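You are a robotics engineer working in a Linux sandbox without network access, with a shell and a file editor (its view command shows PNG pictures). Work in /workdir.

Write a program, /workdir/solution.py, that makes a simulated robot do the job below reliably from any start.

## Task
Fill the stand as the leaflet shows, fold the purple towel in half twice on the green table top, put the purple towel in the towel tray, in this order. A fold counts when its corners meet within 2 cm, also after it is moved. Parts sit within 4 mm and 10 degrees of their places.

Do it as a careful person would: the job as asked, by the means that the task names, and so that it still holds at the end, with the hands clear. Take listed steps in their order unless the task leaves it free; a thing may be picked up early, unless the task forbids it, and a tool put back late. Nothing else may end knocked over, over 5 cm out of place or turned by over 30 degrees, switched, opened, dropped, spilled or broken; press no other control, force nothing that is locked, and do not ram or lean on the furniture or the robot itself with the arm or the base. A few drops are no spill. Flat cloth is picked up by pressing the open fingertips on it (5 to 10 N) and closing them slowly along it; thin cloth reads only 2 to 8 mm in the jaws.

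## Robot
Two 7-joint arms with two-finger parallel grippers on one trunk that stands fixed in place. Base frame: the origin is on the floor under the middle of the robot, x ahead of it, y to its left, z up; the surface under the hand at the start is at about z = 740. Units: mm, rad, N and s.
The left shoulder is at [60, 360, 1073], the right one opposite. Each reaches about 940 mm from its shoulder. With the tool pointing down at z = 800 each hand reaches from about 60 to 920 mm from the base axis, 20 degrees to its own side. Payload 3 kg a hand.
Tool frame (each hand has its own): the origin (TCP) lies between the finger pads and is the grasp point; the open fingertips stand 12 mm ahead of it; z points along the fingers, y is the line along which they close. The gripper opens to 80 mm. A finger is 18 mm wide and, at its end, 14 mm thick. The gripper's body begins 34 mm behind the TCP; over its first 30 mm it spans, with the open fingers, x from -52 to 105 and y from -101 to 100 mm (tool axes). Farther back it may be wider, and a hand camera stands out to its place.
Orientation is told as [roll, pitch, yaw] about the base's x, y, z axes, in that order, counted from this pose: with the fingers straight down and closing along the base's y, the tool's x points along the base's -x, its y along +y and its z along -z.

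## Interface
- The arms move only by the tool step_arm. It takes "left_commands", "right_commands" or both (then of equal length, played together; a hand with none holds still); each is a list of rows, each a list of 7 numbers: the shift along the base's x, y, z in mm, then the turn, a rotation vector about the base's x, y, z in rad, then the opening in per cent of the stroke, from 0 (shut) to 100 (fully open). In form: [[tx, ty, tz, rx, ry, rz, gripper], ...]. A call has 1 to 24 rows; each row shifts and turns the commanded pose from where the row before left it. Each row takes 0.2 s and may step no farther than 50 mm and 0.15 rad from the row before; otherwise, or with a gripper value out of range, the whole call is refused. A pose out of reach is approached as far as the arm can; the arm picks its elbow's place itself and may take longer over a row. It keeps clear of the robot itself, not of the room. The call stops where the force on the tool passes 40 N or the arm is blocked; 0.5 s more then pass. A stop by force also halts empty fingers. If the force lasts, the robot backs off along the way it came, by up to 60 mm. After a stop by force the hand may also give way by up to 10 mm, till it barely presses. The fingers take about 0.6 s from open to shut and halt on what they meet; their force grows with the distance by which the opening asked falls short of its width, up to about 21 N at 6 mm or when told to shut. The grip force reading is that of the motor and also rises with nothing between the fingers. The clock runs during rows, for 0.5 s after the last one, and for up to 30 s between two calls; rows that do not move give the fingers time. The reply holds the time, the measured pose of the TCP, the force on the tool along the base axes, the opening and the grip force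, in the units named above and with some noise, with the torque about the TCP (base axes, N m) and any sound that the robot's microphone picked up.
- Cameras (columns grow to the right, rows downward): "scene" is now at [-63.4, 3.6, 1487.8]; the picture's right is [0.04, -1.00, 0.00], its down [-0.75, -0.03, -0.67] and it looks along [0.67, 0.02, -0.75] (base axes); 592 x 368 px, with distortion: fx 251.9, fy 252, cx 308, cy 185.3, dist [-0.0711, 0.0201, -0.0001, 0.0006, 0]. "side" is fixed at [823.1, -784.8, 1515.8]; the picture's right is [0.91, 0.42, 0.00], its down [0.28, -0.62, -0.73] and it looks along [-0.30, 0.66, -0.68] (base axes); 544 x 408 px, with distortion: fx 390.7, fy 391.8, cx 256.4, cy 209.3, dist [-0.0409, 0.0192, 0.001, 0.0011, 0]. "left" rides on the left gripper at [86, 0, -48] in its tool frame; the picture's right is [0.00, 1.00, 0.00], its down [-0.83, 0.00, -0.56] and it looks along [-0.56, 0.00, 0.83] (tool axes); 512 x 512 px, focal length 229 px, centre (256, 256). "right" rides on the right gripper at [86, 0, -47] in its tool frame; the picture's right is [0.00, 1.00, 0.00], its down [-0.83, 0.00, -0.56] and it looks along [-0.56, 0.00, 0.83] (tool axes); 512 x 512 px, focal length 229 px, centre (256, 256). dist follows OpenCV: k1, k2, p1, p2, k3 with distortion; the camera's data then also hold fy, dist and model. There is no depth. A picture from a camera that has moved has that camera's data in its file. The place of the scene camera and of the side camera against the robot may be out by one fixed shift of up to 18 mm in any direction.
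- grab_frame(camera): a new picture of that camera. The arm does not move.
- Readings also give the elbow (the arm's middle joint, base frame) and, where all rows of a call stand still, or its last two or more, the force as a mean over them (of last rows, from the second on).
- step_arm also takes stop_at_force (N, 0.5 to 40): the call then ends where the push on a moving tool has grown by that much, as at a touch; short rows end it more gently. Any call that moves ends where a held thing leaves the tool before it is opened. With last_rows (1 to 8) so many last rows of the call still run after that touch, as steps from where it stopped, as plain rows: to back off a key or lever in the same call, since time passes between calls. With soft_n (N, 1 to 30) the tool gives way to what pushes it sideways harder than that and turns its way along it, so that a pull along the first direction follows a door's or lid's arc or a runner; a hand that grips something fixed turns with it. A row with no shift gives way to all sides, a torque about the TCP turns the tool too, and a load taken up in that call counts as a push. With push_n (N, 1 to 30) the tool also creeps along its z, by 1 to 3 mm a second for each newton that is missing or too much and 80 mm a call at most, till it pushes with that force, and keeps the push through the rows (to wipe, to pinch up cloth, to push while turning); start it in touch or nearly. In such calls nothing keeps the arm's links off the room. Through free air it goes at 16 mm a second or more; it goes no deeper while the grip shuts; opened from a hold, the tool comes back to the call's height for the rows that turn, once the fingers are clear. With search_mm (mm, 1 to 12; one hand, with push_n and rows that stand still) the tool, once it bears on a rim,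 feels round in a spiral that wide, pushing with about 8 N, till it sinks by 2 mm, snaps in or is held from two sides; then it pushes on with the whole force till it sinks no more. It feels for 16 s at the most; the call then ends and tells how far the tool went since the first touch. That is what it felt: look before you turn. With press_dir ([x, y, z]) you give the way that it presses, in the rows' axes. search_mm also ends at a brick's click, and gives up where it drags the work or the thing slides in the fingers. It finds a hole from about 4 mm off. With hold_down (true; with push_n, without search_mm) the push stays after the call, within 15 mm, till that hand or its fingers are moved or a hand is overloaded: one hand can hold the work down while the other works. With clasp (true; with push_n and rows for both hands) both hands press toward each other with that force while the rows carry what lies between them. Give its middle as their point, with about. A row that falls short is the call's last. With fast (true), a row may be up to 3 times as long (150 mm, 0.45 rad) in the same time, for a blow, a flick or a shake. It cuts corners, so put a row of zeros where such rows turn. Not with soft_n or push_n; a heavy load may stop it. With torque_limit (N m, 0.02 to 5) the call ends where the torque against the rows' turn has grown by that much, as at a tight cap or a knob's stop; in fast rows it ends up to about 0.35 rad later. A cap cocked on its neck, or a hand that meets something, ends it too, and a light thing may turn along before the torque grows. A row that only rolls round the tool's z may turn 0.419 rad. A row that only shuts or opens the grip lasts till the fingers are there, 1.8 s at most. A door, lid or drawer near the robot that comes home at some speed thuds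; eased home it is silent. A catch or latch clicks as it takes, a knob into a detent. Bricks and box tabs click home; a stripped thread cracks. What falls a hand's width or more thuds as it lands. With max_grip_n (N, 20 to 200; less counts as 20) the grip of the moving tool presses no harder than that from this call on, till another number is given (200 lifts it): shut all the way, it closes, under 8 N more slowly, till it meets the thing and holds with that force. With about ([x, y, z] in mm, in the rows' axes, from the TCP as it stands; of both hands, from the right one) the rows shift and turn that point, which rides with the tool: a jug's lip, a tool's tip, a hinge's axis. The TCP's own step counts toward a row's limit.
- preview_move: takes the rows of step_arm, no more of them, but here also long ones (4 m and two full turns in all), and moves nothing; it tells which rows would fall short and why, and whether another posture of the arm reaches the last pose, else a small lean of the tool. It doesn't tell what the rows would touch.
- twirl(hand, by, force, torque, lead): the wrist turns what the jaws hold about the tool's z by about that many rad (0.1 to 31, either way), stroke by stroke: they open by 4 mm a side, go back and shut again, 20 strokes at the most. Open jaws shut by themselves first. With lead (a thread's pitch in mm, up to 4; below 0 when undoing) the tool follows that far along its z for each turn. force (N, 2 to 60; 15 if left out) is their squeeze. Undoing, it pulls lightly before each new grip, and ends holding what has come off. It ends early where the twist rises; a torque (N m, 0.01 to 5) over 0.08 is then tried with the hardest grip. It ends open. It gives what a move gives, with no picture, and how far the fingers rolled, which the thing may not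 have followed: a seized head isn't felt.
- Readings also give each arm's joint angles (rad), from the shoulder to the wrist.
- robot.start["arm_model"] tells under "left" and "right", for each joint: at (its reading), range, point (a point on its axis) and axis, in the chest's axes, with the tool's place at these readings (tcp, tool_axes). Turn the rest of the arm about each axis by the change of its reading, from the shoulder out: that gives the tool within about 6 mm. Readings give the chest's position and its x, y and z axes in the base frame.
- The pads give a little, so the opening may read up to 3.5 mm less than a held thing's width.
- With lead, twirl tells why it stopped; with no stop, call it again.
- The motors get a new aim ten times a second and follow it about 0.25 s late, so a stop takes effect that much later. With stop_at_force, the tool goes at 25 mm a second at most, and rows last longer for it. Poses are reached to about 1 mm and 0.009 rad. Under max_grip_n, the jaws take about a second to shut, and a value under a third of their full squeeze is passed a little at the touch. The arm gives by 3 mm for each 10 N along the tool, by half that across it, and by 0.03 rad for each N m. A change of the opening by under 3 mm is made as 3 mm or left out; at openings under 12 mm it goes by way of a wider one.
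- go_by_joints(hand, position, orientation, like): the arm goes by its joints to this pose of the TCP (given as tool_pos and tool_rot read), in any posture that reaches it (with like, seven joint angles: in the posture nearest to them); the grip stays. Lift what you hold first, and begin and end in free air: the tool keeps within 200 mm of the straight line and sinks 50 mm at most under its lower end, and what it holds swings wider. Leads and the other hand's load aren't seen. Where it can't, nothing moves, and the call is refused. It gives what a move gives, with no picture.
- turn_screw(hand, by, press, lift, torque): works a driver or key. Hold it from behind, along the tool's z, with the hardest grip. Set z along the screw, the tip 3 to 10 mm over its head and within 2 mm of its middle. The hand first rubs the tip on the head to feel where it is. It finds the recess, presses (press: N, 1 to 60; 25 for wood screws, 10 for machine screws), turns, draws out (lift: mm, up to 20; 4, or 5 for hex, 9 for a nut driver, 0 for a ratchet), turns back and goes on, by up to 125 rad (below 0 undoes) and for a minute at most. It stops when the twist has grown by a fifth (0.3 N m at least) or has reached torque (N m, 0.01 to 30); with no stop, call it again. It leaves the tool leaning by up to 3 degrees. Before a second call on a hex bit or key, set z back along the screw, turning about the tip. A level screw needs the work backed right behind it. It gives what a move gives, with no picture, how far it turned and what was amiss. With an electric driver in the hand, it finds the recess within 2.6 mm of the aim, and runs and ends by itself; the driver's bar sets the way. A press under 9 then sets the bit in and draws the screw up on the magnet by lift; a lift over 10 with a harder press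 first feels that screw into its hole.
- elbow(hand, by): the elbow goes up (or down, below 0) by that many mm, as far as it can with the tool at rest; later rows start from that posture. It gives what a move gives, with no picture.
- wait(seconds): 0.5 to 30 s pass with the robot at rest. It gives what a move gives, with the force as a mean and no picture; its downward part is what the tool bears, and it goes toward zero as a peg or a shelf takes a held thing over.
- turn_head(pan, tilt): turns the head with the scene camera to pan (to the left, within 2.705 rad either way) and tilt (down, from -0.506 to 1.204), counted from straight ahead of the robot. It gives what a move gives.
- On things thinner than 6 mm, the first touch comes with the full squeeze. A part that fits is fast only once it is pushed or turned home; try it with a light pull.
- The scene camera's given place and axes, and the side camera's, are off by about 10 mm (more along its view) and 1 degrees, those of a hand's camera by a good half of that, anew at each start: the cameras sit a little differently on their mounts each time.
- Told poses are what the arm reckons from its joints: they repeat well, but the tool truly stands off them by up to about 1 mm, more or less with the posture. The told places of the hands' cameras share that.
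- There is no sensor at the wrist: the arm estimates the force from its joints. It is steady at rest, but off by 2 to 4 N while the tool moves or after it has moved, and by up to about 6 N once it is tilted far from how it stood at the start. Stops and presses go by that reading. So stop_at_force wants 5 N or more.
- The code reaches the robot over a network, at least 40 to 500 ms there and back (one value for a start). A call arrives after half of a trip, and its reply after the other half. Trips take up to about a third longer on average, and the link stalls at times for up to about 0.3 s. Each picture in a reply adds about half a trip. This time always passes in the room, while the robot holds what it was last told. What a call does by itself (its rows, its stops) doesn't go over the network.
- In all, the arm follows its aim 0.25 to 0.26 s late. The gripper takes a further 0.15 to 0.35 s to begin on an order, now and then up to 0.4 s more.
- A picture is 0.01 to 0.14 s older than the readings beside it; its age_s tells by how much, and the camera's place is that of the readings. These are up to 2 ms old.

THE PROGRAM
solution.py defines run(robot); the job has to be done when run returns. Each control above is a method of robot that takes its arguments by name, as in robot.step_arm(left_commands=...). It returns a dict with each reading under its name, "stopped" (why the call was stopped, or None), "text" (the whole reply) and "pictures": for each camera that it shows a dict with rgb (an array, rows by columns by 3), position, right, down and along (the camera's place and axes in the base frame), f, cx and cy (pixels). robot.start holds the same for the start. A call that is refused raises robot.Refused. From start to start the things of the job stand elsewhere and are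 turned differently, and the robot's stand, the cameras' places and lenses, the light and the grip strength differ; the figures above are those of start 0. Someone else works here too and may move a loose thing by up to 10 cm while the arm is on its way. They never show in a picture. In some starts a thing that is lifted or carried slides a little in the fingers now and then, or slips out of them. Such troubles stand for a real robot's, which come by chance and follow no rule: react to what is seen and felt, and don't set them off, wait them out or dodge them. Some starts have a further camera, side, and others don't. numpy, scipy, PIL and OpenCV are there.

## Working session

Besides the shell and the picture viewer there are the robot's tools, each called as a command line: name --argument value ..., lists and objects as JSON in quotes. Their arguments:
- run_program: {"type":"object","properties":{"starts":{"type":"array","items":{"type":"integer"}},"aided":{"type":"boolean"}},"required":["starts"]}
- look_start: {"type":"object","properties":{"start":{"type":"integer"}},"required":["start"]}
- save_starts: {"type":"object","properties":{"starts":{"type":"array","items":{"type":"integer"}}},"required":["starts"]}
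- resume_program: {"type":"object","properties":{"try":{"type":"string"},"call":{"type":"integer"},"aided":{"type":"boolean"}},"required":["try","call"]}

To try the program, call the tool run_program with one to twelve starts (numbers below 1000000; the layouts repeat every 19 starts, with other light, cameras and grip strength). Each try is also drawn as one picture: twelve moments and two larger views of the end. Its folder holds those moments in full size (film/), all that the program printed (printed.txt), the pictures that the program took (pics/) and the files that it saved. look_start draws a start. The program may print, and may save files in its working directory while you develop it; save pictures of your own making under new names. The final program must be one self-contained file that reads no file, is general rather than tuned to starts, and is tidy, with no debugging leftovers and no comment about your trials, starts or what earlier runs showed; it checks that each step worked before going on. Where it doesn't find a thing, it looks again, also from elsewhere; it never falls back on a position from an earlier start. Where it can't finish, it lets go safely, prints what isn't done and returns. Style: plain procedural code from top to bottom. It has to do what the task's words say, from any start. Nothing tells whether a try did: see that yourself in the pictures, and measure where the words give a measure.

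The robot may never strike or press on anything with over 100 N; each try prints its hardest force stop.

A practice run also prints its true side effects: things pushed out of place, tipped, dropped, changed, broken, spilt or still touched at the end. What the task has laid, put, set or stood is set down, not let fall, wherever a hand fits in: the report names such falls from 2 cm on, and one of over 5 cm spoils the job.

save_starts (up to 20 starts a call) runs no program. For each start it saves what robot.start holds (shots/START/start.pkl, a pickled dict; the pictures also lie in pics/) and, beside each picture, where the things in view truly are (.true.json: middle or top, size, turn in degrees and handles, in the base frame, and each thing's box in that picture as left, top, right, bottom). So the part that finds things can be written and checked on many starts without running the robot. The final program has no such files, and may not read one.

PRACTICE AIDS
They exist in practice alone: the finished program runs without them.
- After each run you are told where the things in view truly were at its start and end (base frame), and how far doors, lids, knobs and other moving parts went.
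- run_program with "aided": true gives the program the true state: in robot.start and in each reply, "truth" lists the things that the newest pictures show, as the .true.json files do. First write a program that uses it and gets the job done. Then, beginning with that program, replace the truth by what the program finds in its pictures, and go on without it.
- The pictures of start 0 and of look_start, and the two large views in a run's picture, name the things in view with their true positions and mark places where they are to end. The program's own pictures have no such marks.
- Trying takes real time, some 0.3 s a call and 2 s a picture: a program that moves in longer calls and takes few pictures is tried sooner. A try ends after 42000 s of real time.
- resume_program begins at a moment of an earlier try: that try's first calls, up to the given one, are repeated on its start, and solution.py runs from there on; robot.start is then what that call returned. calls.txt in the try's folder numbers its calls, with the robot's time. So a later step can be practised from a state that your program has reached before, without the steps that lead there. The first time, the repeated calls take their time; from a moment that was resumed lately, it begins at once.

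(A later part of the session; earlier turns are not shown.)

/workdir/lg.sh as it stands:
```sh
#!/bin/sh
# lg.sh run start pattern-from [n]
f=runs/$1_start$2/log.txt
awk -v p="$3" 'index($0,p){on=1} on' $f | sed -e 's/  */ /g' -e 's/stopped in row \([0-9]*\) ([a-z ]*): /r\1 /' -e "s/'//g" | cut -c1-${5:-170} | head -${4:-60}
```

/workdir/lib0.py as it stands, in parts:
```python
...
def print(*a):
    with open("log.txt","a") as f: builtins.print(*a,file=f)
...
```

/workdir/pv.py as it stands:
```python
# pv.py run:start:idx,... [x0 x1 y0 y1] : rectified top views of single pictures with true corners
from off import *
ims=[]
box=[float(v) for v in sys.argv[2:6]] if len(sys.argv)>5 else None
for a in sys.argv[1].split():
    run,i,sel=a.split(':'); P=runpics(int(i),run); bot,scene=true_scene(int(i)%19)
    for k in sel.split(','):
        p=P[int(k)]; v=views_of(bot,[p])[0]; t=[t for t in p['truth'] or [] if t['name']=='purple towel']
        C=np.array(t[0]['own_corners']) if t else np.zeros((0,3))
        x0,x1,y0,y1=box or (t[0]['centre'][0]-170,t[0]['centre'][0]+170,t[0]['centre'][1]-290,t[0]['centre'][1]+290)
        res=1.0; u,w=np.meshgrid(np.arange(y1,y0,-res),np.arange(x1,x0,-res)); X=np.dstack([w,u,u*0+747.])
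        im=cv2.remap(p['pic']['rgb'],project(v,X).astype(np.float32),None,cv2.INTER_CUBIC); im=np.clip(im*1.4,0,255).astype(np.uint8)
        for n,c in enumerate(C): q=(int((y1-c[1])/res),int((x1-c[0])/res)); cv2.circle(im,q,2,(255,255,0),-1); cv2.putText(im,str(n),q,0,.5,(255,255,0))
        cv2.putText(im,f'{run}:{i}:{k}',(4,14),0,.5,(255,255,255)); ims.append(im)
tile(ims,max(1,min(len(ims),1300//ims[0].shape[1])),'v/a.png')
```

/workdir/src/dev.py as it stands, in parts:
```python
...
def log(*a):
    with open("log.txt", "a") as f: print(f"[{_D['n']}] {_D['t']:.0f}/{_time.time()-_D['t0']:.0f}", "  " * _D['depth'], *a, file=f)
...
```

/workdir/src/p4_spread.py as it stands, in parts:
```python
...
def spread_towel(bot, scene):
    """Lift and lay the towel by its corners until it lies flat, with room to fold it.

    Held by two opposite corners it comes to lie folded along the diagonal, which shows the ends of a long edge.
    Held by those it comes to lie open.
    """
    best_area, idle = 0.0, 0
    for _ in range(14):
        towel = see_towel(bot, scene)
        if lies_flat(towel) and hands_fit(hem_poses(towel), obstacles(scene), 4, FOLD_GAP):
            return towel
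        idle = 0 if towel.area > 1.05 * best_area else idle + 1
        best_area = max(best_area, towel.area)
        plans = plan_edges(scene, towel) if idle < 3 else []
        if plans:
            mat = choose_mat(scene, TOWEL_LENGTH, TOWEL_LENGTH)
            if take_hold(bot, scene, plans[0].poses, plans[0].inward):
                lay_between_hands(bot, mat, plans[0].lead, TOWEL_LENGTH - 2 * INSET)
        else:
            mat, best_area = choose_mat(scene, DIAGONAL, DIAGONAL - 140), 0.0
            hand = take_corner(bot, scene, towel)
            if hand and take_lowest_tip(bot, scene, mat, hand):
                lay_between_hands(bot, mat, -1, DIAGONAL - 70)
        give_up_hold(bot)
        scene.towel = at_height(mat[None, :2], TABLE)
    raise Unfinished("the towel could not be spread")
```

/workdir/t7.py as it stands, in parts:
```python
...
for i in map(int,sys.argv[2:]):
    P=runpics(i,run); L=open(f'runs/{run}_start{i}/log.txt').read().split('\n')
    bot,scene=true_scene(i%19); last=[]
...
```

run_program --starts '[3,4,20,24,26,29,31,36]' --aided true

```text
start 3: the program ran to its end; ended at 760 s after 408 calls; force stops 0; side effects: guest towel is still touched; picture: runs/029_start3/film.png
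truly, at the start (base frame, mm): guest stand middle [636.0, 405.0, 751.0], turned -123.0 degrees; guest beaker middle [588.0, 121.0, 778.0], turned 5.0 degrees; small shampoo bottle middle [541.0, 246.0, 778.0], turned 103.0 degrees; small bath foam bottle middle [394.0, 401.0, 778.0], turned 163.0 degrees; small lotion bottle middle [632.0, 255.0, 778.0], turned 24.0 degrees; guest soap middle [364.0, 218.0, 751.0], turned 47.0 degrees; purple towel middle [483.0, -21.0, 760.0], its own corners [[375.0, -73.0, 743.0], [466.0, -100.0, 746.0], [644.0, -97.0, 743.0], [399.0, -55.0, 803.0]], 29% lying open; green table top top [665.0, 0.0, 740.0], turned -90.0 degrees; towel tray top [562.0, -380.0, 744.0], turned -84.0 degrees
truly, at the end (base frame, mm): guest stand middle [636.0, 405.0, 751.0], turned -123.0 degrees; guest beaker middle [688.0, 371.0, 784.0], turned 26.0 degrees; small shampoo bottle middle [653.0, 444.0, 784.0], turned 116.0 degrees; small bath foam bottle middle [629.0, 408.0, 784.0], turned -143.0 degrees; small lotion bottle middle [607.0, 372.0, 784.0], turned -22.0 degrees; guest soap middle [579.0, 440.0, 757.0], turned 58.0 degrees; purple towel middle [469.0, 6.0, 745.0], its own corners [[329.0, 225.0, 743.0], [601.0, 233.0, 743.0], [599.0, -222.0, 743.0], [326.0, -214.0, 743.0]], 95% lying open; green table top top [665.0, 0.0, 740.0], turned -90.0 degrees; towel tray top [562.0, -380.0, 744.0], turned -84.0 degrees; towel tray middle [562.0, -380.0, 752.0], turned -84.0 degrees; guest stand leaflet middle [894.0, 383.0, 873.0], turned -89.0 degrees
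ine 1124, in pinch
    set_fingers(bot, poses, [gap] * 5, push_n=8)
    ~~~~~~~~~~~^^^^^^^^^^^^^^^^^^^^^^^^^^^^^^^^^
  File "solution.py", line 172, in set_fingers
    return send(bot, {hand: rows for hand in hands}, **options)
  File "solution.py", line 144, in send
    bot.reply = bot.robot.step_arm(**commands, **options)
                ~~~~~~~~~~~~~~~~~~^^^^^^^^^^^^^^^^^^^^^^^
  File "solution.py", line 1535, in call
    if _D['t'] > globals().get('_CAP', 1e9): raise RuntimeError('time cap')
                                             ^^^^^^^^^^^^^^^^^^^^^^^^^^^^^^
RuntimeError: time cap

start 4: the program ran to its end; ended at 761 s after 359 calls; force stops 0; side effects: none; picture: runs/029_start4/film.png
truly, at the start (base frame, mm): guest stand middle [578.0, 378.0, 751.0], turned -13.0 degrees; guest beaker middle [391.0, 271.0, 778.0], turned 52.0 degrees; small shampoo bottle middle [376.0, 72.0, 778.0], turned 101.0 degrees; small bath foam bottle middle [383.0, 347.0, 778.0], turned -101.0 degrees; small lotion bottle middle [444.0, 75.0, 778.0], turned 68.0 degrees; guest soap middle [648.0, 208.0, 751.0], turned -84.0 degrees; purple towel middle [554.0, -137.0, 761.0], its own corners [[435.0, -151.0, 743.0], [514.0, -206.0, 749.0], [685.0, -244.0, 743.0], [466.0, -152.0, 802.0]], 26% lying open; green table top top [665.0, -100.0, 740.0], turned -90.0 degrees; towel tray top [618.0, -536.0, 744.0], turned -106.0 degrees; guest stand leaflet middle [878.0, 249.0, 873.0], turned -94.0 degrees; towel tray middle [618.0, -536.0, 752.0], turned -106.0 degrees
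truly, at the end (base frame, mm): guest stand middle [577.0, 377.0, 751.0], turned -13.0 degrees; guest beaker middle [592.0, 438.0, 784.0], turned 69.0 degrees; small shampoo bottle middle [533.0, 380.0, 784.0], turned 152.0 degrees; small bath foam bottle middle [577.0, 369.0, 784.0], turned -114.0 degrees; small lotion bottle middle [617.0, 361.0, 784.0], turned 115.0 degrees; guest soap middle [561.0, 311.0, 757.0], turned 167.0 degrees; purple towel middle [553.0, -33.0, 747.0], its own corners [[431.0, 152.0, 745.0], [563.0, 218.0, 743.0], [477.0, -172.0, 751.0], [509.0, -286.0, 751.0]], 57% lying open; green table top top [665.0, -100.0, 740.0], turned -90.0 degrees; towel tray top [618.0, -536.0, 744.0], turned -106.0 degrees; towel tray middle [618.0, -536.0, 752.0], turned -106.0 degrees
_grip_n=200)
    ~~~~^^^^^^^^^^^^^^^^^^^^^^^^^^^^^^^^^^^^^^^^^^^^^^^^^^^^^
  File "solution.py", line 1624, in move
    r = _move(bot, ways, *a, **k)
  File "solution.py", line 167, in move
    return send(bot, rows, **options)
  File "solution.py", line 144, in send
    bot.reply = bot.robot.step_arm(**commands, **options)
                ~~~~~~~~~~~~~~~~~~^^^^^^^^^^^^^^^^^^^^^^^
  File "solution.py", line 1535, in call
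    if _D['t'] > globals().get('_CAP', 1e9): raise RuntimeError('time cap')
                                             ^^^^^^^^^^^^^^^^^^^^^^^^^^^^^^
RuntimeError: time cap

start 20: the program ran to its end; ended at 760 s after 356 calls; force stops 1, the hardest at 40 N; side effects: guest towel is still touched; picture: runs/029_start20/film.png
truly, at the start (base frame, mm): guest stand middle [527.0, 441.0, 751.0], turned -114.0 degrees; guest beaker middle [437.0, 192.0, 778.0], turned 94.0 degrees; small shampoo bottle middle [330.0, 216.0, 778.0], turned 102.0 degrees; small bath foam bottle middle [260.0, 142.0, 778.0], turned -73.0 degrees; small lotion bottle middle [553.0, 171.0, 778.0], turned 123.0 degrees; guest soap middle [258.0, 316.0, 751.0], turned -96.0 degrees; purple towel middle [488.0, -20.0, 760.0], its own corners [[371.0, -45.0, 743.0], [452.0, -91.0, 747.0], [630.0, -122.0, 743.0], [400.0, -33.0, 804.0]], 27% lying open; green table top top [565.0, 0.0, 740.0], turned -90.0 degrees; towel tray top [429.0, -271.0, 744.0], turned -113.0 degrees; guest stand leaflet middle [805.0, 355.0, 873.0], turned -85.0 degrees; towel tray middle [429.0, -271.0, 752.0], turned -113.0 degrees
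truly, at the end (base frame, mm): guest stand middle [526.0, 442.0, 751.0], turned -116.0 degrees; guest beaker middle [583.0, 415.0, 784.0], turned 115.0 degrees; small shampoo bottle middle [539.0, 484.0, 784.0], turned 173.0 degrees; small bath foam bottle middle [521.0, 445.0, 784.0], turned 106.0 degrees; small lotion bottle middle [502.0, 406.0, 784.0], turned -110.0 degrees; guest soap middle [469.0, 472.0, 757.0], turned -116.0 degrees; purple towel middle [324.0, -56.0, 880.0], its own corners [[334.0, -107.0, 950.0], [342.0, -133.0, 966.0], [346.0, -64.0, 743.0], [379.0, -37.0, 751.0]], 12% lying open; green table top top [565.0, 0.0, 740.0], turned -90.0 degrees; towel tray top [448.0, -287.0, 744.0], turned -117.0 degrees; towel tray middle [448.0, -287.0, 752.0], turned -117.0 degrees

    ~~~~^^^^^^^^^^^^^^^^^^^^^^^^^^^^^^^^^^^^^^^^^^^^^^^^^^^^^^^^^^^^^^^^^
  File "solution.py", line 1624, in move
    r = _move(bot, ways, *a, **k)
  File "solution.py", line 167, in move
    return send(bot, rows, **options)
  File "solution.py", line 144, in send
    bot.reply = bot.robot.step_arm(**commands, **options)
                ~~~~~~~~~~~~~~~~~~^^^^^^^^^^^^^^^^^^^^^^^
  File "solution.py", line 1535, in call
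    if _D['t'] > globals().get('_CAP', 1e9): raise RuntimeError('time cap')
                                             ^^^^^^^^^^^^^^^^^^^^^^^^^^^^^^
RuntimeError: time cap

start 24: the program ran to its end; ended at 198 s after 137 calls; force stops 0; side effects: none; picture: runs/029_start24/film.png
truly, at the start (base frame, mm): guest stand middle [643.0, 361.0, 751.0], turned -130.0 degrees; guest beaker middle [573.0, 32.0, 778.0], turned -73.0 degrees; small shampoo bottle middle [551.0, 128.0, 778.0], turned -109.0 degrees; small bath foam bottle middle [614.0, 216.0, 778.0], turned 81.0 degrees; small lotion bottle middle [667.0, 65.0, 778.0], turned -18.0 degrees; guest soap middle [759.0, 23.0, 751.0], turned -76.0 degrees; purple towel middle [608.0, -73.0, 761.0], its own corners [[505.0, -95.0, 743.0], [595.0, -151.0, 747.0], [764.0, -139.0, 743.0], [532.0, -111.0, 805.0]], 25% lying open; green table top top [765.0, -100.0, 740.0], turned -90.0 degrees; towel tray top [668.0, -394.0, 744.0], turned -63.0 degrees; towel tray middle [668.0, -394.0, 752.0], turned -63.0 degrees; guest stand leaflet middle [944.0, 233.0, 873.0], turned -95.0 degrees
truly, at the end (base frame, mm): guest stand middle [643.0, 361.0, 751.0], turned -130.0 degrees; guest beaker middle [692.0, 321.0, 784.0], turned -23.0 degrees; small shampoo bottle middle [667.0, 398.0, 784.0], turned -80.0 degrees; small bath foam bottle middle [639.0, 366.0, 784.0], turned 161.0 degrees; small lotion bottle middle [611.0, 332.0, 784.0], turned 95.0 degrees; guest soap middle [587.0, 410.0, 767.0], turned -130.0 degrees; purple towel middle [609.0, -72.0, 761.0], its own corners [[505.0, -95.0, 743.0], [595.0, -151.0, 747.0], [764.0, -139.0, 743.0], [533.0, -111.0, 805.0]],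 26% lying open; green table top top [765.0, -100.0, 740.0], turned -90.0 degrees; towel tray top [668.0, -394.0, 744.0], turned -63.0 degrees
Stopped: the soap is out of reach. Not done: filling the stand; folding the towel and putting it in the tray; a last look at the stand.

start 26: the program ran to its end; ended at 621 s after 343 calls; force stops 0; side effects: none; picture: runs/029_start26/film.png
truly, at the start (base frame, mm): guest stand middle [486.0, 325.0, 751.0], turned -177.0 degrees; guest beaker middle [642.0, 44.0, 778.0], turned 149.0 degrees; small shampoo bottle middle [474.0, 31.0, 778.0], turned -89.0 degrees; small bath foam bottle middle [537.0, 160.0, 778.0], turned -161.0 degrees; small lotion bottle middle [557.0, 103.0, 778.0], turned 53.0 degrees; guest soap middle [336.0, 172.0, 751.0], turned -2.0 degrees; purple towel middle [474.0, -114.0, 760.0], its own corners [[361.0, -149.0, 743.0], [448.0, -188.0, 748.0], [615.0, -205.0, 743.0], [388.0, -136.0, 803.0]], 27% lying open; green table top top [615.0, -100.0, 740.0], turned -90.0 degrees; towel tray top [498.0, -409.0, 744.0], turned -69.0 degrees; towel tray middle [498.0, -409.0, 752.0], turned -69.0 degrees; guest stand leaflet middle [826.0, 183.0, 873.0], turned -90.0 degrees
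truly, at the end (base frame, mm): guest stand middle [486.0, 325.0, 751.0], turned -177.0 degrees; guest beaker middle [490.0, 262.0, 784.0], turned 168.0 degrees; small shampoo bottle middle [529.0, 335.0, 784.0], turned -82.0 degrees; small bath foam bottle middle [486.0, 332.0, 784.0], turned -103.0 degrees; small lotion bottle middle [443.0, 329.0, 784.0], turned 117.0 degrees; guest soap middle [481.0, 390.0, 757.0], turned 4.0 degrees; purple towel middle [497.0, -411.0, 757.0], its own corners [[609.0, -445.0, 747.0], [623.0, -431.0, 750.0], [624.0, -424.0, 758.0], [617.0, -447.0, 769.0]], 26% lying open; green table top top [615.0, -100.0, 740.0], turned -90.0 degrees; towel tray top [498.0, -409.0, 744.0], turned -69.0 degrees; towel tray middle [498.0, -409.0, 752.0], turned -69.0 degrees

start 29: the program ran to its end; ended at 632 s after 308 calls; force stops 2, the hardest at 47 N; side effects: none; picture: runs/029_start29/film.png
truly, at the start (base frame, mm): guest stand middle [473.0, 354.0, 751.0], turned 34.0 degrees; guest beaker middle [399.0, 549.0, 778.0], turned 111.0 degrees; small shampoo bottle middle [297.0, 307.0, 778.0], turned -72.0 degrees; small bath foam bottle middle [326.0, 134.0, 778.0], turned 83.0 degrees; small lotion bottle middle [328.0, 414.0, 778.0], turned 42.0 degrees; guest soap middle [571.0, 122.0, 751.0], turned -43.0 degrees; purple towel middle [402.0, -19.0, 762.0], its own corners [[298.0, -80.0, 743.0], [398.0, -110.0, 767.0], [566.0, -50.0, 743.0], [342.0, -89.0, 781.0]], 26% lying open; green table top top [565.0, 0.0, 740.0], turned -90.0 degrees; towel tray top [478.0, -371.0, 744.0], turned -99.0 degrees; guest stand leaflet middle [718.0, 426.0, 873.0], turned -87.0 degrees; towel tray middle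 [478.0, -371.0, 752.0], turned -99.0 degrees
truly, at the end (base frame, mm): guest stand middle [474.0, 358.0, 751.0], turned 31.0 degrees; guest beaker middle [442.0, 412.0, 784.0], turned 86.0 degrees; small shampoo bottle middle [440.0, 331.0, 784.0], turned -87.0 degrees; small bath foam bottle middle [478.0, 353.0, 784.0], turned 158.0 degrees; small lotion bottle middle [514.0, 375.0, 784.0], turned 59.0 degrees; guest soap middle [507.0, 301.0, 757.0], turned 31.0 degrees; purple towel middle [473.0, -372.0, 757.0], its own corners [[349.0, -406.0, 748.0], [368.0, -426.0, 751.0], [345.0, -411.0, 752.0], [359.0, -418.0, 762.0]], 26% lying open; green table top top [565.0, 0.0, 740.0], turned -90.0 degrees; towel tray top [478.0, -371.0, 744.0], turned -99.0 degrees; towel tray middle [478.0, -371.0, 752.0], turned -99.0 degrees

start 31: the program ran to its end; ended at 76 s after 48 calls; force stops 0; side effects: none; picture: runs/029_start31/film.png
truly, at the start (base frame, mm): guest stand middle [561.0, 299.0, 751.0], turned -79.0 degrees; guest beaker middle [383.0, 213.0, 778.0], turned 125.0 degrees; small shampoo bottle middle [571.0, 80.0, 778.0], turned -26.0 degrees; small bath foam bottle middle [625.0, 8.0, 778.0], turned 130.0 degrees; small lotion bottle middle [741.0, 168.0, 778.0], turned 42.0 degrees; guest soap middle [444.0, 67.0, 751.0], turned -154.0 degrees; purple towel middle [576.0, -147.0, 760.0], its own corners [[460.0, -173.0, 743.0], [541.0, -231.0, 763.0], [712.0, -233.0, 743.0], [488.0, -190.0, 784.0]], 26% lying open; green table top top [715.0, -150.0, 740.0], turned -90.0 degrees; towel tray top [561.0, -456.0, 744.0], turned -88.0 degrees; towel tray middle [561.0, -456.0, 752.0], turned -88.0 degrees;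 guest stand leaflet middle [932.0, 97.0, 873.0], turned -92.0 degrees
truly, at the end (base frame, mm): guest stand middle [561.0, 299.0, 751.0], turned -79.0 degrees; guest beaker middle [431.0, 134.0, 765.0], turned -107.0 degrees; small shampoo bottle middle [571.0, 80.0, 778.0], turned -26.0 degrees; small bath foam bottle middle [625.0, 8.0, 778.0], turned 130.0 degrees; small lotion bottle middle [741.0, 168.0, 778.0], turned 42.0 degrees; guest soap middle [444.0, 67.0, 751.0], turned -154.0 degrees; purple towel middle [576.0, -147.0, 760.0], its own corners [[460.0, -173.0, 743.0], [541.0, -231.0, 763.0], [712.0, -233.0, 743.0], [488.0, -190.0, 784.0]], 26% lying open; green table top top [715.0, -150.0, 740.0], turned -90.0 degrees; towel tray top [561.0, -456.0, 744.0], turned -88.0 degrees; towel tray middle [561.0, -456.0, 752.0], turned -88.0 degrees
Stopped: the beaker is out of reach. Not done: filling the stand; folding the towel and putting it in the tray; a last look at the stand.

start 36: the program ran to its end; ended at 761 s after 349 calls; force stops 0; side effects: guest towel is still touched; picture: runs/029_start36/film.png
truly, at the start (base frame, mm): guest stand middle [606.0, 298.0, 751.0], turned -165.0 degrees; guest beaker middle [657.0, 11.0, 778.0], turned -55.0 degrees; small shampoo bottle middle [365.0, 174.0, 778.0], turned -34.0 degrees; small bath foam bottle middle [366.0, -25.0, 778.0], turned -20.0 degrees; small lotion bottle middle [532.0, 61.0, 778.0], turned -33.0 degrees; guest soap middle [444.0, 282.0, 751.0], turned 116.0 degrees; purple towel middle [577.0, -92.0, 761.0], its own corners [[462.0, -123.0, 743.0], [548.0, -165.0, 747.0], [721.0, -181.0, 743.0], [494.0, -120.0, 806.0]], 25% lying open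; green table top top [665.0, -100.0, 740.0], turned -90.0 degrees; towel tray top [544.0, -424.0, 744.0], turned -99.0 degrees; guest stand leaflet middle [859.0, 264.0, 873.0], turned -86.0 degrees; towel tray middle [544.0, -424.0, 752.0], turned -99.0 degrees
truly, at the end (base frame, mm): guest stand middle [606.0, 298.0, 751.0], turned -165.0 degrees; guest beaker middle [622.0, 237.0, 784.0], turned -37.0 degrees; small shampoo bottle middle [645.0, 317.0, 784.0], turned -33.0 degrees; small bath foam bottle middle [604.0, 305.0, 784.0], turned -38.0 degrees; small lotion bottle middle [562.0, 294.0, 784.0], turned 45.0 degrees; guest soap middle [587.0, 362.0, 757.0], turned 15.0 degrees; purple towel middle [458.0, -118.0, 763.0], its own corners [[348.0, -98.0, 743.0], [506.0, -44.0, 746.0], [474.0, -186.0, 743.0], [440.0, -133.0, 759.0]], 18% lying open; green table top top [665.0, -100.0, 740.0], turned -90.0 degrees; towel tray top [544.0, -424.0, 744.0], turned -99.0 degrees; towel tray middle [544.0, -424.0, 752.0], turned -99.0 degrees

    ~~~~^^^^^^^^^^^^^^^^^^^^^^^^^^^^^^^^^^^^^^^^^^^^^^^^^^^^^^^^^^^^^^^^^
  File "solution.py", line 1624, in move
    r = _move(bot, ways, *a, **k)
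  File "solution.py", line 167, in move
    return send(bot, rows, **options)
  File "solution.py", line 144, in send
    bot.reply = bot.robot.step_arm(**commands, **options)
                ~~~~~~~~~~~~~~~~~~^^^^^^^^^^^^^^^^^^^^^^^
  File "solution.py", line 1535, in call
    if _D['t'] > globals().get('_CAP', 1e9): raise RuntimeError('time cap')
                                             ^^^^^^^^^^^^^^^^^^^^^^^^^^^^^^
RuntimeError: time cap
```

```bash
cd /workdir
./lg.sh 029 24 "> seat_part soap" 48 190 | grep -v " pic "; echo ------; ./lg.sh 029 31 "> seat_part beaker" 60 190 | grep -v " pic "
```

```text
------
```

```bash
cd /workdir && ls runs/029_start24; grep -n "seat_part" runs/029_start24/log.txt | head -12; ./lg.sh 029 24 "> seat_part  soap" 1; awk '/seat_part.*soap/{on=1} on' runs/029_start24/log.txt | sed -e 's/  */ /g' | cut -c1-190 | grep -v " pic " | head -50; echo -----; awk '/seat_part.*beaker/{on=1} on' runs/029_start31/log.txt | sed -e 's/  */ /g' | cut -c1-190 | head -60
```

```text
calls.txt
film
film.png
log.txt
pics
pics.pkl
printed.txt
solution.py
147:[26] 40/105  > seat_part   beaker
184:[44] 68/192  < seat_part None
185:[44] 68/192  > seat_part   shampoo
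220:[60] 91/253  < seat_part None
221:[60] 91/253  > seat_part   bath foam
257:[77] 115/318  < seat_part None
258:[77] 115/318  > seat_part   lotion
293:[93] 142/392  < seat_part None
294:[93] 142/392  > seat_part   soap
[93] 142/392 > seat_part soap
[93] 142/392 > inspect_part soap
[94] 145/397 . 10 l [781.3, 100.9, 850.5] [ 1.22 -0.01 0. ] F[-0.1, -1.3, -0.2] g80.0 
[95] 145/398 = find ([757.76 23.11 -1.33] 1.00) 0.0s
[95] 145/398 = fit_edges ([758.22 23.61 -1.34] -0.00 0.79) 0.0s
[95] 145/398 err soap [-0.78 0.61] -0.5 z [740.0, 762.0] tilt 0
[95] 145/398 < inspect_part True
[96] 145/399 = choose_move {aim=seat pick=[751.41 21.98 763.42 0.24 -0.14 0. ] put=[587.32 407.8 769.42 -0.69 -0.14 0. ] place=[592.7 403.32 -2.27] grip=(1.57 -0.14 -7.00 23.42) width=64.00 
[96] 145/399 > pick_part soap {aim=seat pick=[751.41 21.98 763.42 0.24 -0.14 0. ] put=[587.32 407.8 769.42 -0.69 -0.14 0. ] place=[592.7 403.32 -2.27] grip=(1.57 -0.14 -7.00 23.42) width=64.
[97] 148/405 . 13 l [751.7, 22.3, 787.3] [ 0.23 -0.13 -0.01] F[0.5, -0.6, -0.4] g80.0 
[99] 150/409 . 1 {'stop_at_force': 9} l [751.5, 21.6, 763.0] [ 0.23 -0.14 0. ] F[1.5, 0.3, -0.9] g80.0 
[100] 152/412 . 2 {'max_grip_n': 20} l [751.2, 21.8, 762.7] [ 0.23 -0.14 0. ] F[0.3, 0.1, -1.8] g63.6 
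[101] 153/418 . 6 l [751.2, 21.8, 859.5] [ 0.23 -0.14 0. ] F[0.8, -2.0, -3.4] g63.6 
[101] 153/418 < pick_part True
[101] 153/418 > insert_part {aim=seat pick=[751.41 21.98 763.42 0.24 -0.14 0. ] put=[587.32 407.8 769.42 -0.69 -0.14 0. ] place=[592.7 403.32 -2.27] grip=(1.57 -0.14 -7.00 23.42) width=64.00
[102] 155/423 . 13 l [718.9, 157.9, 859.4] [-0.17 -0.14 -0. ] F[0.7, -1.4, -0.4] g53.8 STOP stopped in row 6 (left hand): the held thing left the tool; the commanded pose is now the measured
[103] 155/424 = fit_edges ([642.88 361.53 -2.27] 0.00 0.00) 0.0s
[103] 155/424 = find ([700.78 304.93 -3.13] 0.65) 0.0s
[103] 155/424 = fit_edges ([700.6 300.95 -3.15] -0.00 0.03) 0.0s
[103] 155/424 err stand [-0.12 0.53] 0.2 z [740.0, 762.0] tilt 0
[103] 155/424 < insert_part False
[104] 157/427 . 2 l [718.8, 157.8, 859.3] [-0.17 -0.14 -0. ] F[0.2, -1.3, -1.2] g71.6 
[105] 158/429 . 1 l [718.4, 157.7, 874.1] [-0.17 -0.13 -0. ] F[1.7, -1.3, -0.9] g71.6 
[106] 161/436 . 13 l [380.7, 330.6, 1131.0] [-0. 0.14 -0.01] F[0.9, -0.9, -0.4] g79.8 r [379.9, -329.5, 1130.3] [-0. 0.15 -0. ] F[-0.6, -0.5, -0.2] g80.0 
[109] 163/444 . 7 l [559.9, 209.1, 1129.8] [0. 0.15 0.01] F[0.8, 0.6, -0.8] g79.8 r [560.0, -210.4, 1129.9] [0. 0.15 0. ] F[0.8, 1.2, -0.4] g80.0 
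[111] 163/447 = find ([732.15 116.4 0. ] 1.00) 0.1s
[112] 166/454 . 11 r [360.1, -539.8, 1089.8] [ 0. -0.01 -0. ] F[0.5, 0.2, 0.4] g80.0 
[112] 166/454 > inspect_part soap
[113] 169/458 . 11 l [818.8, 116.6, 850.3] [0. 0.01 0. ] F[0.1, -2.2, -0.2] g79.8 
[114] 169/459 = find ([735.9 116.78 -1.28] 0.78) 0.0s
[114] 169/459 = fit_edges ([740.33 113.14 -1.26] 0.00 0.38) 0.0s
[114] 169/459 err soap [ 9.33 -2.86] -0.3 z [740.0, 782.0] tilt 90
[114] 169/459 < inspect_part True
[115] 169/460 = choose_move {aim=seat pick=[733.66 111.02 763.42 0.31 -0.14 0. ] put=[587.32 407.8 769.42 -0.69 -0.14 0. ] place=[592.7 403.32 -2.27] grip=(1.57 -0.14 -7.00 23.42) width=64.0
[115] 169/460 > pick_part soap {aim=seat pick=[733.66 111.02 763.42 0.31 -0.14 0. ] put=[587.32 407.8 769.42 -0.69 -0.14 0. ] place=[592.7 403.32 -2.27] grip=(1.57 -0.14 -7.00 23.42) width=6
[116] 172/464 . 8 l [733.3, 111.0, 787.5] [ 0.31 -0.14 -0.01] F[-1.0, -0.2, -0.8] g79.8 
[118] 173/469 . 1 {'stop_at_force': 9} l [733.6, 110.9, 763.1] [ 0.31 -0.14 0. ] F[0.9, -2.0, -0.9] g79.8 
[119] 175/473 . 2 {'max_grip_n': 20} l [733.5, 110.8, 763.0] [ 0.31 -0.14 0. ] F[0.8, -2.1, -0.9] g64.0 
[120] 177/478 . 6 l [734.0, 111.4, 859.4] [ 0.31 -0.14 0.01] F[0.7, -1.0, -1.9] g64.0 
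[120] 177/478 < pick_part True
[120] 177/478 > insert_part {aim=seat pick=[733.66 111.02 763.42 0.31 -0.14 0. ] put=[587.32 407.8 769.42 -0.69 -0.14 0. ] place=[592.7 403.32 -2.27] grip=(1.57 -0.14 -7.00 23.42) width=64.0
[121] 179/485 . 10 l [678.3, 331.5, 860.1] [-0.69 -0.14 -0.01] F[1.7, -1.2, -1.0] g64.0 
[122] 179/486 = fit_edges ([642.94 362.11 -2.27] 0.00 0.40) 0.0s
[122] 179/486 = note_place None 0.0s
[122] 179/486 err stand [-0.06 1.11] 0.2 z [740.0, 762.0] tilt 0
[123] 182/494 . 9 l [587.8, 408.4, 802.1] [-0.69 -0.14 0. ] F[0.5, -0.2, -1.2] g64.0 
[124] 185/505 . 11 {'stop_at_force': 6} l [588.2, 408.7, 769.0] [-0.69 -0.14 0. ] F[-0.9, -2.0, 0.8] g64.0 
[124] 185/505 < insert_part True
[125] 186/507 . 2 l [588.4, 408.9, 767.9] [-0.69 -0.14 0. ] F[1.3, -0.8, -0.6] g72.0 
[126] 188/510 . 6 l [587.4, 408.5, 875.8] [-0.69 -0.14 0. ] F[0.4, -0.5, -1.0] g72.0 
-----
[26] 42/108 > seat_part beaker
[26] 42/108 > inspect_part beaker
[27] 44/113 . 7 l [440.0, 272.1, 901.9] [ 0.79 0. -0. ] F[1.2, 1.0, 0.0] g79.9 
[28] 44/114 pic 16 left
[28] 44/114 = find ([381.67 212.58 0. ] 1.00) 0.0s
[28] 44/114 = fit_edges ([381.86 212.71 -0. ] 0.00 1.00) 0.0s
[28] 44/114 err beaker [-1.14 -0.29] 55.0 z [740.0, 815.0] tilt 0
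[28] 44/114 < inspect_part True
[29] 44/115 = choose_move {aim=seat pick=[381.86 212.71 796. -1.31 0. 0. ] put=[622.49 310.17 802. -0.86 0. 0. ] place=[622.49 310.17 -0.86] grip=(0.00 0.00 0.00 56.00) width=51.00 worth=23.
[29] 44/115 > pick_part beaker {aim=seat pick=[381.86 212.71 796. -1.31 0. 0. ] put=[622.49 310.17 802. -0.86 0. 0. ] place=[622.49 310.17 -0.86] grip=(0.00 0.00 0.00 56.00) width=51.00 wort
[30] 49/126 . 20 l [381.1, 214.1, 838.9] [-1.31 0.01 0. ] F[1.2, -1.1, 0.8] g74.9 
[31] 49/127 pic 17 left
[32] 52/132 . 1 {'stop_at_force': 9} l [382.2, 212.4, 796.2] [-1.31 -0. 0. ] F[-0.1, 0.2, -0.9] g74.9 
[33] 54/138 . 2 {'max_grip_n': 20} l [381.8, 212.1, 796.2] [-1.31 0. 0. ] F[-0.2, -0.1, -0.6] g50.8 
[34] 56/144 . 6 l [382.4, 212.8, 889.1] [-1.31 -0. -0.01] F[-0.9, -0.9, 0.4] g42.8 STOP stopped in row 6 (left hand): the held thing left the tool; the commanded pose is now the measured one
[35] 58/147 . 2 l [382.1, 212.6, 889.4] [-1.31 -0. -0.01] F[-0.8, -0.4, 0.3] g58.7 
[36] 58/149 . 1 l [382.1, 212.6, 889.4] [-1.31 -0. -0.01] F[-0.7, -0.6, 0.4] g58.7 
[36] 58/149 < pick_part False
[36] 58/149 > inspect_part beaker
[37] 60/152 . 2 l [404.0, 129.5, 902.1] [-1.31 -0. -0.01] F[0.6, 0.1, 0.7] g79.9 
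[38] 60/154 pic 18 left
[38] 60/154 = find ([339.35 193.81 0. ] 0.61) 0.0s
[38] 60/154 = fit_edges ([335.81 189.97 -0. ] 0.00 0.08) 0.0s
[38] 60/154 = find ([414.74 166.13 1.37] 0.66) 0.0s
[38] 60/154 err beaker [-49.14 78.71] -73.0 z [728.0, 802.0] tilt 88
[38] 60/154 < inspect_part False
[39] 64/161 . 13 l [379.5, 330.9, 1129.1] [-0. 0.15 0. ] F[0.5, 0.2, 0.5] g79.9 r [379.9, -329.7, 1129.4] [0. 0.15 0. ] F[0.2, -0.3, -0.4] g79.9 
[40] 64/163 pic 19 left
[41] 64/164 pic 20 right
[42] 66/168 . 7 l [560.3, 209.2, 1130.2] [0. 0.15 0.01] F[0.5, 0.6, 0.2] g79.9 r [560.8, -210.3, 1130.6] [-0. 0.15 -0. ] F[-2.5, 0.2, 1.1] g79.9 
[43] 66/170 pic 21 left
[44] 66/171 pic 22 right
[44] 66/172 = find ([425.84 135.99 0. ] 1.00) 0.1s
[44] 66/172 = find ([575. 76.25 0. ] 0.32) 0.1s
[44] 66/172 = find ([628.25 4.06 0. ] 0.47) 0.1s
[44] 66/172 = find ([741.5 166.25 0. ] 0.39) 0.1s
[44] 66/172 = find ([443.72 63.66 0. ] 1.00) 0.1s
[45] 70/179 . 11 r [359.1, -539.4, 1088.7] [ 0.01 -0. 0. ] F[0.3, 0.9, 0.1] g79.9 
[45] 70/179 > inspect_part beaker
[46] 72/184 . 8 l [511.7, 136.8, 901.8] [ 0.01 0. -0. ] F[-0.2, -0.7, -1.0] g79.9 
[47] 72/186 pic 23 left
[47] 72/186 = find ([428.84 137.11 0. ] 0.65) 0.0s
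[47] 72/186 = fit_edges ([428.84 137.11 0. ] 0.00 0.00) 0.0s
[47] 72/186 = find ([431.84 134.3 -0.31] 0.97) 0.0s
[47] 72/186 err beaker [0.84 0.3 ] 89.1 z [728.0, 802.0] tilt 88
[47] 72/186 < inspect_part True
[47] 72/186 > give_up_hold 
[47] 72/186 < give_up_hold None
[48] 76/194 . 13 l [359.8, 538.7, 1091.0] [-0. 0. -0.] F[-0.9, -0.4, 0.0] g79.9 
[48] 76/194 mount {'left': array([ 0.31, -6.03, 6.78, -0.67, 2.49, -9.36]), 'right': array([ -1.47, -3.01, -6.51, 5.08, 17.46, -29.62])}
```

```bash
cd /workdir && cat > ev.py <<'E'
# ev.py run starts : compact towel events
import sys,re
run=sys.argv[1]
for i in sys.argv[2].split(','):
    print('==',i); on=False; line=''; pic=None; tow=''; pics=[]
    for l in open(f'runs/{run}_start{i}/log.txt'):
        m=re.match(r'\[(\d+)\] (\d+)/\d+\s+(.*)',l)
        if not m: continue
        n,t,s=m.groups(); s=re.sub(r'\s+',' ',s)
        if s.startswith('> spread_towel'): on=True
        if s.startswith('pic'): pics.append(int(s.split()[1]))
        if not on: continue
        if s.startswith('TOWEL'): tow=s
        if s.startswith('rect'):
            v=re.findall(r'-?\d+\.?\d*',s)
            line+=f"\n {t}s [{n}] p{pics[-1]} open {tow.split('open')[1].split()[0] if tow else '?'} {float(v[3]):.0f}x{float(v[4]):.0f} r{float(v[5]):.0f}:"
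        elif s.startswith('= plan_edges'): line+=' E'+str(re.findall(r'worth=(-?[\d.]+)',s)[:3]).replace("'",'')
        elif s.startswith('> pinch'): line+=' P'+''.join(h[0] for h in re.findall(r'(left|right):',s))
        elif s.startswith('< take_hold'): line+='+' if 'True' in s else '-'
        elif s.startswith('> take_corner'): line+=' corner'
        elif s.startswith('< take_lowest_tip'): line+=' tip'+('+' if 'True' in s else '-')
        elif s.startswith('> lay_between'): line+=' LAY'+s.split()[-2]
        elif s.startswith('> fold_l'): line+=' FOLD1'
        elif s.startswith('> fold_c'): line+=' FOLD2'
        elif s.startswith('> carry'): line+=' CARRY'
        elif s.startswith('= note_place'): line+=' MOVED'
        elif s.startswith('preview'): line+=' pv'
        elif 'STOP' in s:
            w=s.split('STOP')[1]; line+=' !'+('left' if 'left the tool' in w else 'touch' if 'as asked' in w or 'grown' in w or 'stop_at' in w else re.sub(r'stopped in row \d+ ','',w)[:45])
    print(line)
E
python3 ev.py 029 3,4,20,26,29,36
```

```text
== 3

 195s [134] p44 open 0.29 148x241 r47: E[] corner Pr !touch+
 228s [149] p48 open 0.26 145x778 r51: Pl+ tip+ LAY-1
 264s [168] p54 open 0.5 138x462 r76: E[3.79] Plr !touch !left+ LAY1.00 !touch
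 299s [186] p60 open 0.98 272x449 r28: E[4.88, 3.05] Plr !touch+ LAY1.00
 333s [204] p66 open 0.98 271x453 r9: FOLD1 Plr !touch
 365s [219] p70 open 0.5 136x455 r12: FOLD2 Pr
 405s [236] p74 open 0.29 143x243 r31:
 406s [239] p76 open 0.29 145x251 r34: E[] corner Pl !touch Pl !touch+
 453s [259] p80 open 0.14 175x611 r63: Pr Pr Pr- tip-
 482s [278] p84 open 0.2 128x206 r48: E[] corner Pl !touch+
 518s [293] p88 open 0.23 235x711 r92: Pr !touch+ tip+ LAY-1 !left
 552s [310] p93 open 0.35 158x321 r96: E[] corner Pl !touch+ tip-
 598s [337] p100 open 0.21 143x182 r24: E[] corner Pr !touch+
 635s [352] p104 open 0.16 188x693 r109: Pl !touch+ tip+ LAY-1 !touch
 673s [370] p110 open 0.5 157x409 r40: E[2.97, 2.34] Plr !touch+ LAY1.00 !touch
 717s [388] p116 open 0.88 240x453 r29: E[4.86, 3.86] Plr !touch+ LAY-1.00
 753s [406] p122 open 0.95 254x453 r23: E[4.92, 3.04] Plr !touch
== 4

 200s [113] p37 open 0.26 146x213 r42: E[] corner Pr !touch+
 239s [129] p41 open 0.19 256x776 r83: Pl !touch+ tip+ LAY-1
 286s [148] p47 open 0.65 185x468 r94: E[3.55, 0.59] Plr !touch+ LAY1.00 !touch
 328s [166] p53 open 0.9 247x452 r29: E[4.95] Plr !touch+ LAY-1.00
 367s [184] p59 open 1.0 273x454 r7: FOLD1 Plr !touch
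 400s [199] p63 open 0.5 136x455 r12: FOLD2 Pr
 438s [216] p67 open 0.27 143x229 r14: CARRY Pr !left
 484s [237] p73 open 0.26 140x218 r23:
 486s [240] p75 open 0.26 132x215 r20: E[] corner Pr !touch+
 527s [255] p79 open 0.12 217x565 r85: tip-
 542s [264] p83 open 0.24 138x221 r52: E[] corner Pr !touch+
 575s [279] p87 open 0.17 165x791 r51: Pl !touch+ tip+ LAY-1 !touch
 612s [297] p93 open 0.65 235x375 r90: E[1.24] Plr !touch !left+ LAY1.00 !touch
 654s [315] p99 open 0.6 225x370 r100: E[3.21] Plr !touch+ LAY1.00 !touch
 695s [333] p105 open 0.57 197x371 r51: E[3.02] Plr !touch+ LAY1.00 !touch
 737s [351] p111 open 0.57 162x447 r46: corner Pr !left Pr
== 20

 351s [183] p50 open 0.27 151x225 r54: E[] corner Pr+
 396s [199] p54 open 0.16 167x476 r61: Pl !touch+ tip+ LAY-1 ! (left hand): the arm was blocked (arm near t
 443s [220] p60 open 0.63 178x471 r88: E[3.74, 1.41] Plr !touch ! (right hand): the force on the tool passed i+ LAY1.00 !touch
 484s [238] p66 open 0.92 263x436 r27: E[4.08, 3.63] Plr !touch !left+ LAY-1.00
 526s [256] p72 open 0.89 248x449 r29: E[4.93, 4.79] Plr !touch+ LAY1.00 !touch
 568s [274] p78 open 1.0 271x457 r6: FOLD1 pv pv Plr !touch
 604s [291] p82 open 0.52 137x458 r8: FOLD2 Pl
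 645s [308] p86 open 0.28 134x247 r21:
 647s [311] p88 open 0.28 135x251 r22: E[] corner Pr !touch+
 685s [325] p92 open 0.12 157x278 r64: tip- !touch
 710s [335] p96 open 0.18 138x161 r15: E[] corner Pr !touch !left+
 751s [351] p100 open 0.12 114x449 r42: Pl Pl
== 26

 172s [116] p37 open 0.27 156x220 r56: E[] corner Pr !touch+
 202s [130] p41 open 0.12 232x536 r130: tip-
 216s [139] p45 open 0.2 154x158 r22: E[] corner Pr !touch+
 249s [153] p49 open 0.19 221x683 r114: Pl Pl Pl !touch+ tip+ LAY-1 !touch
 288s [177] p55 open 0.4 155x346 r81: E[] corner Pl !touch+
 320s [191] p59 open 0.32 212x718 r65: Pr !touch Pr !touch+ tip+ LAY-1
 376s [216] p65 open 0.47 143x440 r90: E[3.26] Plr !touch+ LAY1.00 !touch
 418s [234] p71 open 0.97 270x445 r14: E[4.98] Plr !touch+ LAY-1.00
 454s [252] p77 open 0.92 252x450 r22: E[4.93, 4.85] Plr !touch+ LAY1.00
 490s [270] p83 open 1.0 271x456 r6: FOLD1 Plr !touch
 521s [285] p87 open 0.52 138x457 r10: FOLD2 Pr
 558s [302] p91 open 0.27 139x233 r13: CARRY Pr
 603s [325] p97 open 0.26 140x228 r14: MOVED MOVED
== 29

 220s [121] p39 open 0.26 152x214 r48: E[] corner Pr+
 257s [136] p43 open 0.21 161x654 r105: Pl+ tip+ LAY-1 ! (left hand): the force on the tool passed it
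 296s [155] p49 open 0.32 135x256 r58: E[] corner Pr+
 339s [170] p53 open 0.31 187x706 r60: Pl !touch+ tip+ LAY-1 !touch ! (left hand): the force on the tool passed it
 372s [188] p59 open 0.42 119x437 r34: E[2.59, 2.55] Plr !touch+ LAY1.00
 417s [207] p65 open 0.52 143x434 r41: E[3.61, 3.04, 1.92] Plr !touch+ LAY1.00
 457s [225] p71 open 0.57 153x443 r50: E[4.77, 3.74, 3.08] Plr !touch+ LAY-1.00
 493s [243] p77 open 0.99 272x453 r12: FOLD1 Plr !touch
 528s [258] p81 open 0.51 136x456 r13: FOLD2 Pr
 568s [275] p85 open 0.27 140x237 r11: CARRY Pr
 612s [296] p91 open 0.26 137x227 r12:
== 36

 218s [113] p37 open 0.25 144x212 r45: E[] corner Pr !touch+
 254s [127] p41 open 0.13 282x583 r92: tip-
 271s [136] p45 open 0.21 146x174 r25: E[] corner Pr !touch+
 307s [150] p49 open 0.13 210x601 r84: tip-
 329s [159] p53 open 0.19 137x171 r44: E[] corner Pr !touch+
 364s [173] p57 open 0.12 280x630 r118: tip-
 381s [182] p61 open 0.15 129x137 r27: E[] corner Pr !touch+
 419s [196] p65 open 0.13 340x544 r132: tip-
 437s [205] p69 open 0.21 151x172 r25: E[] corner Pr !touch+
 479s [219] p73 open 0.15 268x698 r133: Pl Pl Pl- tip-
 513s [238] p77 open 0.19 133x158 r44: E[] corner Pr !touch+
 550s [252] p81 open 0.14 292x643 r95: Pl Pl Pl- tip-
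 583s [271] p85 open 0.18 126x171 r43: E[] corner Pr !touch Pr !touch+
 633s [291] p89 open 0.13 392x610 r146: Pl Pl Pl- tip-
 673s [310] p93 open 0.17 145x148 r36: E[] corner Pr !touch+
 709s [324] p97 open 0.13 269x690 r86: Pl Pl Pl- tip-
 743s [343] p101 open 0.19 156x155 r68: E[] corner Pr !touch
```

```bash
cd /workdir && cat > fe.py <<'E'
# fe.py run starts : true corners round the folds, in the frame of the seen rectangle
import sys,re,numpy as np
from scipy.spatial.distance import pdist
run=sys.argv[1]
for i in sys.argv[2].split(','):
    stage=None; C=None; hang=[]; pose=''
    for l in open(f'runs/{run}_start{i}/log.txt'):
        m=re.match(r'\[(\d+)\] (\d+)/\d+\s+(.*)',l)
        if not m: continue
        n,t,s=m.groups(); s=re.sub(r'\s+',' ',s)
        if re.match('> (fold_l|fold_c|carry)',s): stage=s.split()[1][:6]; hang=[]; gaps=[]; n0=n; stops=''
        if stage and s.startswith('. '):
            g=re.findall(r' g([\d.]+)',s); gaps+=['/'.join(g)] if g and float(g[-1])<25 else []
            if 'left the tool' in s: stops+=' LEFT'
        if s.startswith('TOWEL'):
            C=np.array(eval(s[6:s.index(']]')+2]),float); hang.append(C)
        if s.startswith('rect') and stage:
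            v=[float(x) for x in re.findall(r'-?\d+\.?\d*(?:e[-+]\d+)?',s)]; a=v[2]; R=np.array([[np.cos(a),-np.sin(a)],[np.sin(a),np.cos(a)]])
            L=(C[:,:2]-v[:2])@R; o=np.argsort(-C[:,2],kind='stable')
            if stage=='fold_l':
                out=''
                for sg in (-1,1):
                    k=[j for j in o if L[j,1]*sg>0]
                    out+=f" {k} d={(np.abs(L[k[0]])-np.abs(L[k[-1]])).round().astype(int).tolist()}" if k else ' ?'
            else:
                A=L*np.sign(L.mean(axis=0)); out=f" order {o.tolist()} along {A[o,1].round().astype(int).tolist()} across {A[o,0].round().astype(int).tolist()} z {(C[o,2]-740).astype(int).tolist()} MAX {pdist(C[:,:2]).max():.0f}"
            print(f"{i} [{n0}] {stage} {v[3]:.0f}x{v[4]:.0f} r{v[5]:.0f} g{gaps[0] if gaps else ''}>{gaps[-1] if gaps else ''}{stops}".replace('np.int64',''),out.replace('np.int64','').replace('(','').replace(')',''))
            stage=None
E
python3 fe.py 029 3,4,20,26,29; python3 pv.py "029:3:74 029:4:67,73 029:20:86 029:26:91,97 029:29:85,91"; python3 - <<'E'
import cv2
a=cv2.imread('/workdir/v/a.png'); print(a.shape)
E
```

```text
3 [204] fold_l 136x455 r12 g7.7/6.3>3.8/5.6  [2, 3] d=[1, 6] [1, 0] d=[6, -1]
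3 [219] fold_c 143x243 r31 g9.1>8.8  order [3, 2, 0, 1] along [103, 86, 135, 95] across [46, 75, 38, 58] z [21, 14, 3, 3] MAX 61
4 [184] fold_l 136x455 r12 g4.3/4.3>4.1/4.1  [2, 3] d=[3, 3] [1, 0] d=[2, -2]
4 [199] fold_c 143x229 r14 g8.9>8.1  order [2, 3, 0, 1] along [106, 114, 106, 80] across [70, 49, 65, 71] z [11, 6, 4, 3] MAX 41
4 [216] carry_ 140x218 r23 g11.9>10.5 LEFT  order [2, 3, 0, 1] along [79, 94, 85, 120] across [77, 52, 75, 41] z [17, 17, 10, 7] MAX 54
20 [274] fold_l 137x458 r8 g3.8/4.2>3.8/3.8  [2, 3] d=[2, 2] [1, 0] d=[6, -3]
20 [291] fold_c 134x247 r21 g8.3>7.7  order [1, 3, 0, 2] along [94, 95, 133, 82] across [62, 58, 45, 67] z [24, 10, 3, 3] MAX 56
26 [270] fold_l 138x457 r10 g4.2/4.2>3.8/4.2  [3, 2] d=[5, 0] [0, 1] d=[7, 1]
26 [285] fold_c 139x233 r13 g10.3>9.1  order [3, 2, 1, 0] along [107, 120, 118, 100] across [70, 53, 54, 69] z [24, 12, 6, 3] MAX 26
26 [302] carry_ 140x228 r14 g13.3>11.8  order [3, 2, 1, 0] along [100, 114, 111, 93] across [74, 54, 61, 69] z [29, 18, 10, 7] MAX 26
29 [243] fold_l 136x456 r13 g4.6/4.7>4.3/4.6  [3, 2] d=[0, -6] [0, 1] d=[-4, 5]
29 [258] fold_c 140x237 r11 g9.6>8.0  order [3, 1, 0, 2] along [112, 98, 88, 122] across [66, 70, 70, 64] z [14, 7, 3, 3] MAX 34
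29 [275] carry_ 137x227 r12 g16.1>11.8  order [3, 2, 1, 0] along [100, 115, 90, 112] across [67, 62, 73, 57] z [22, 12, 11, 8] MAX 28
(1360, 1160, 3)
```

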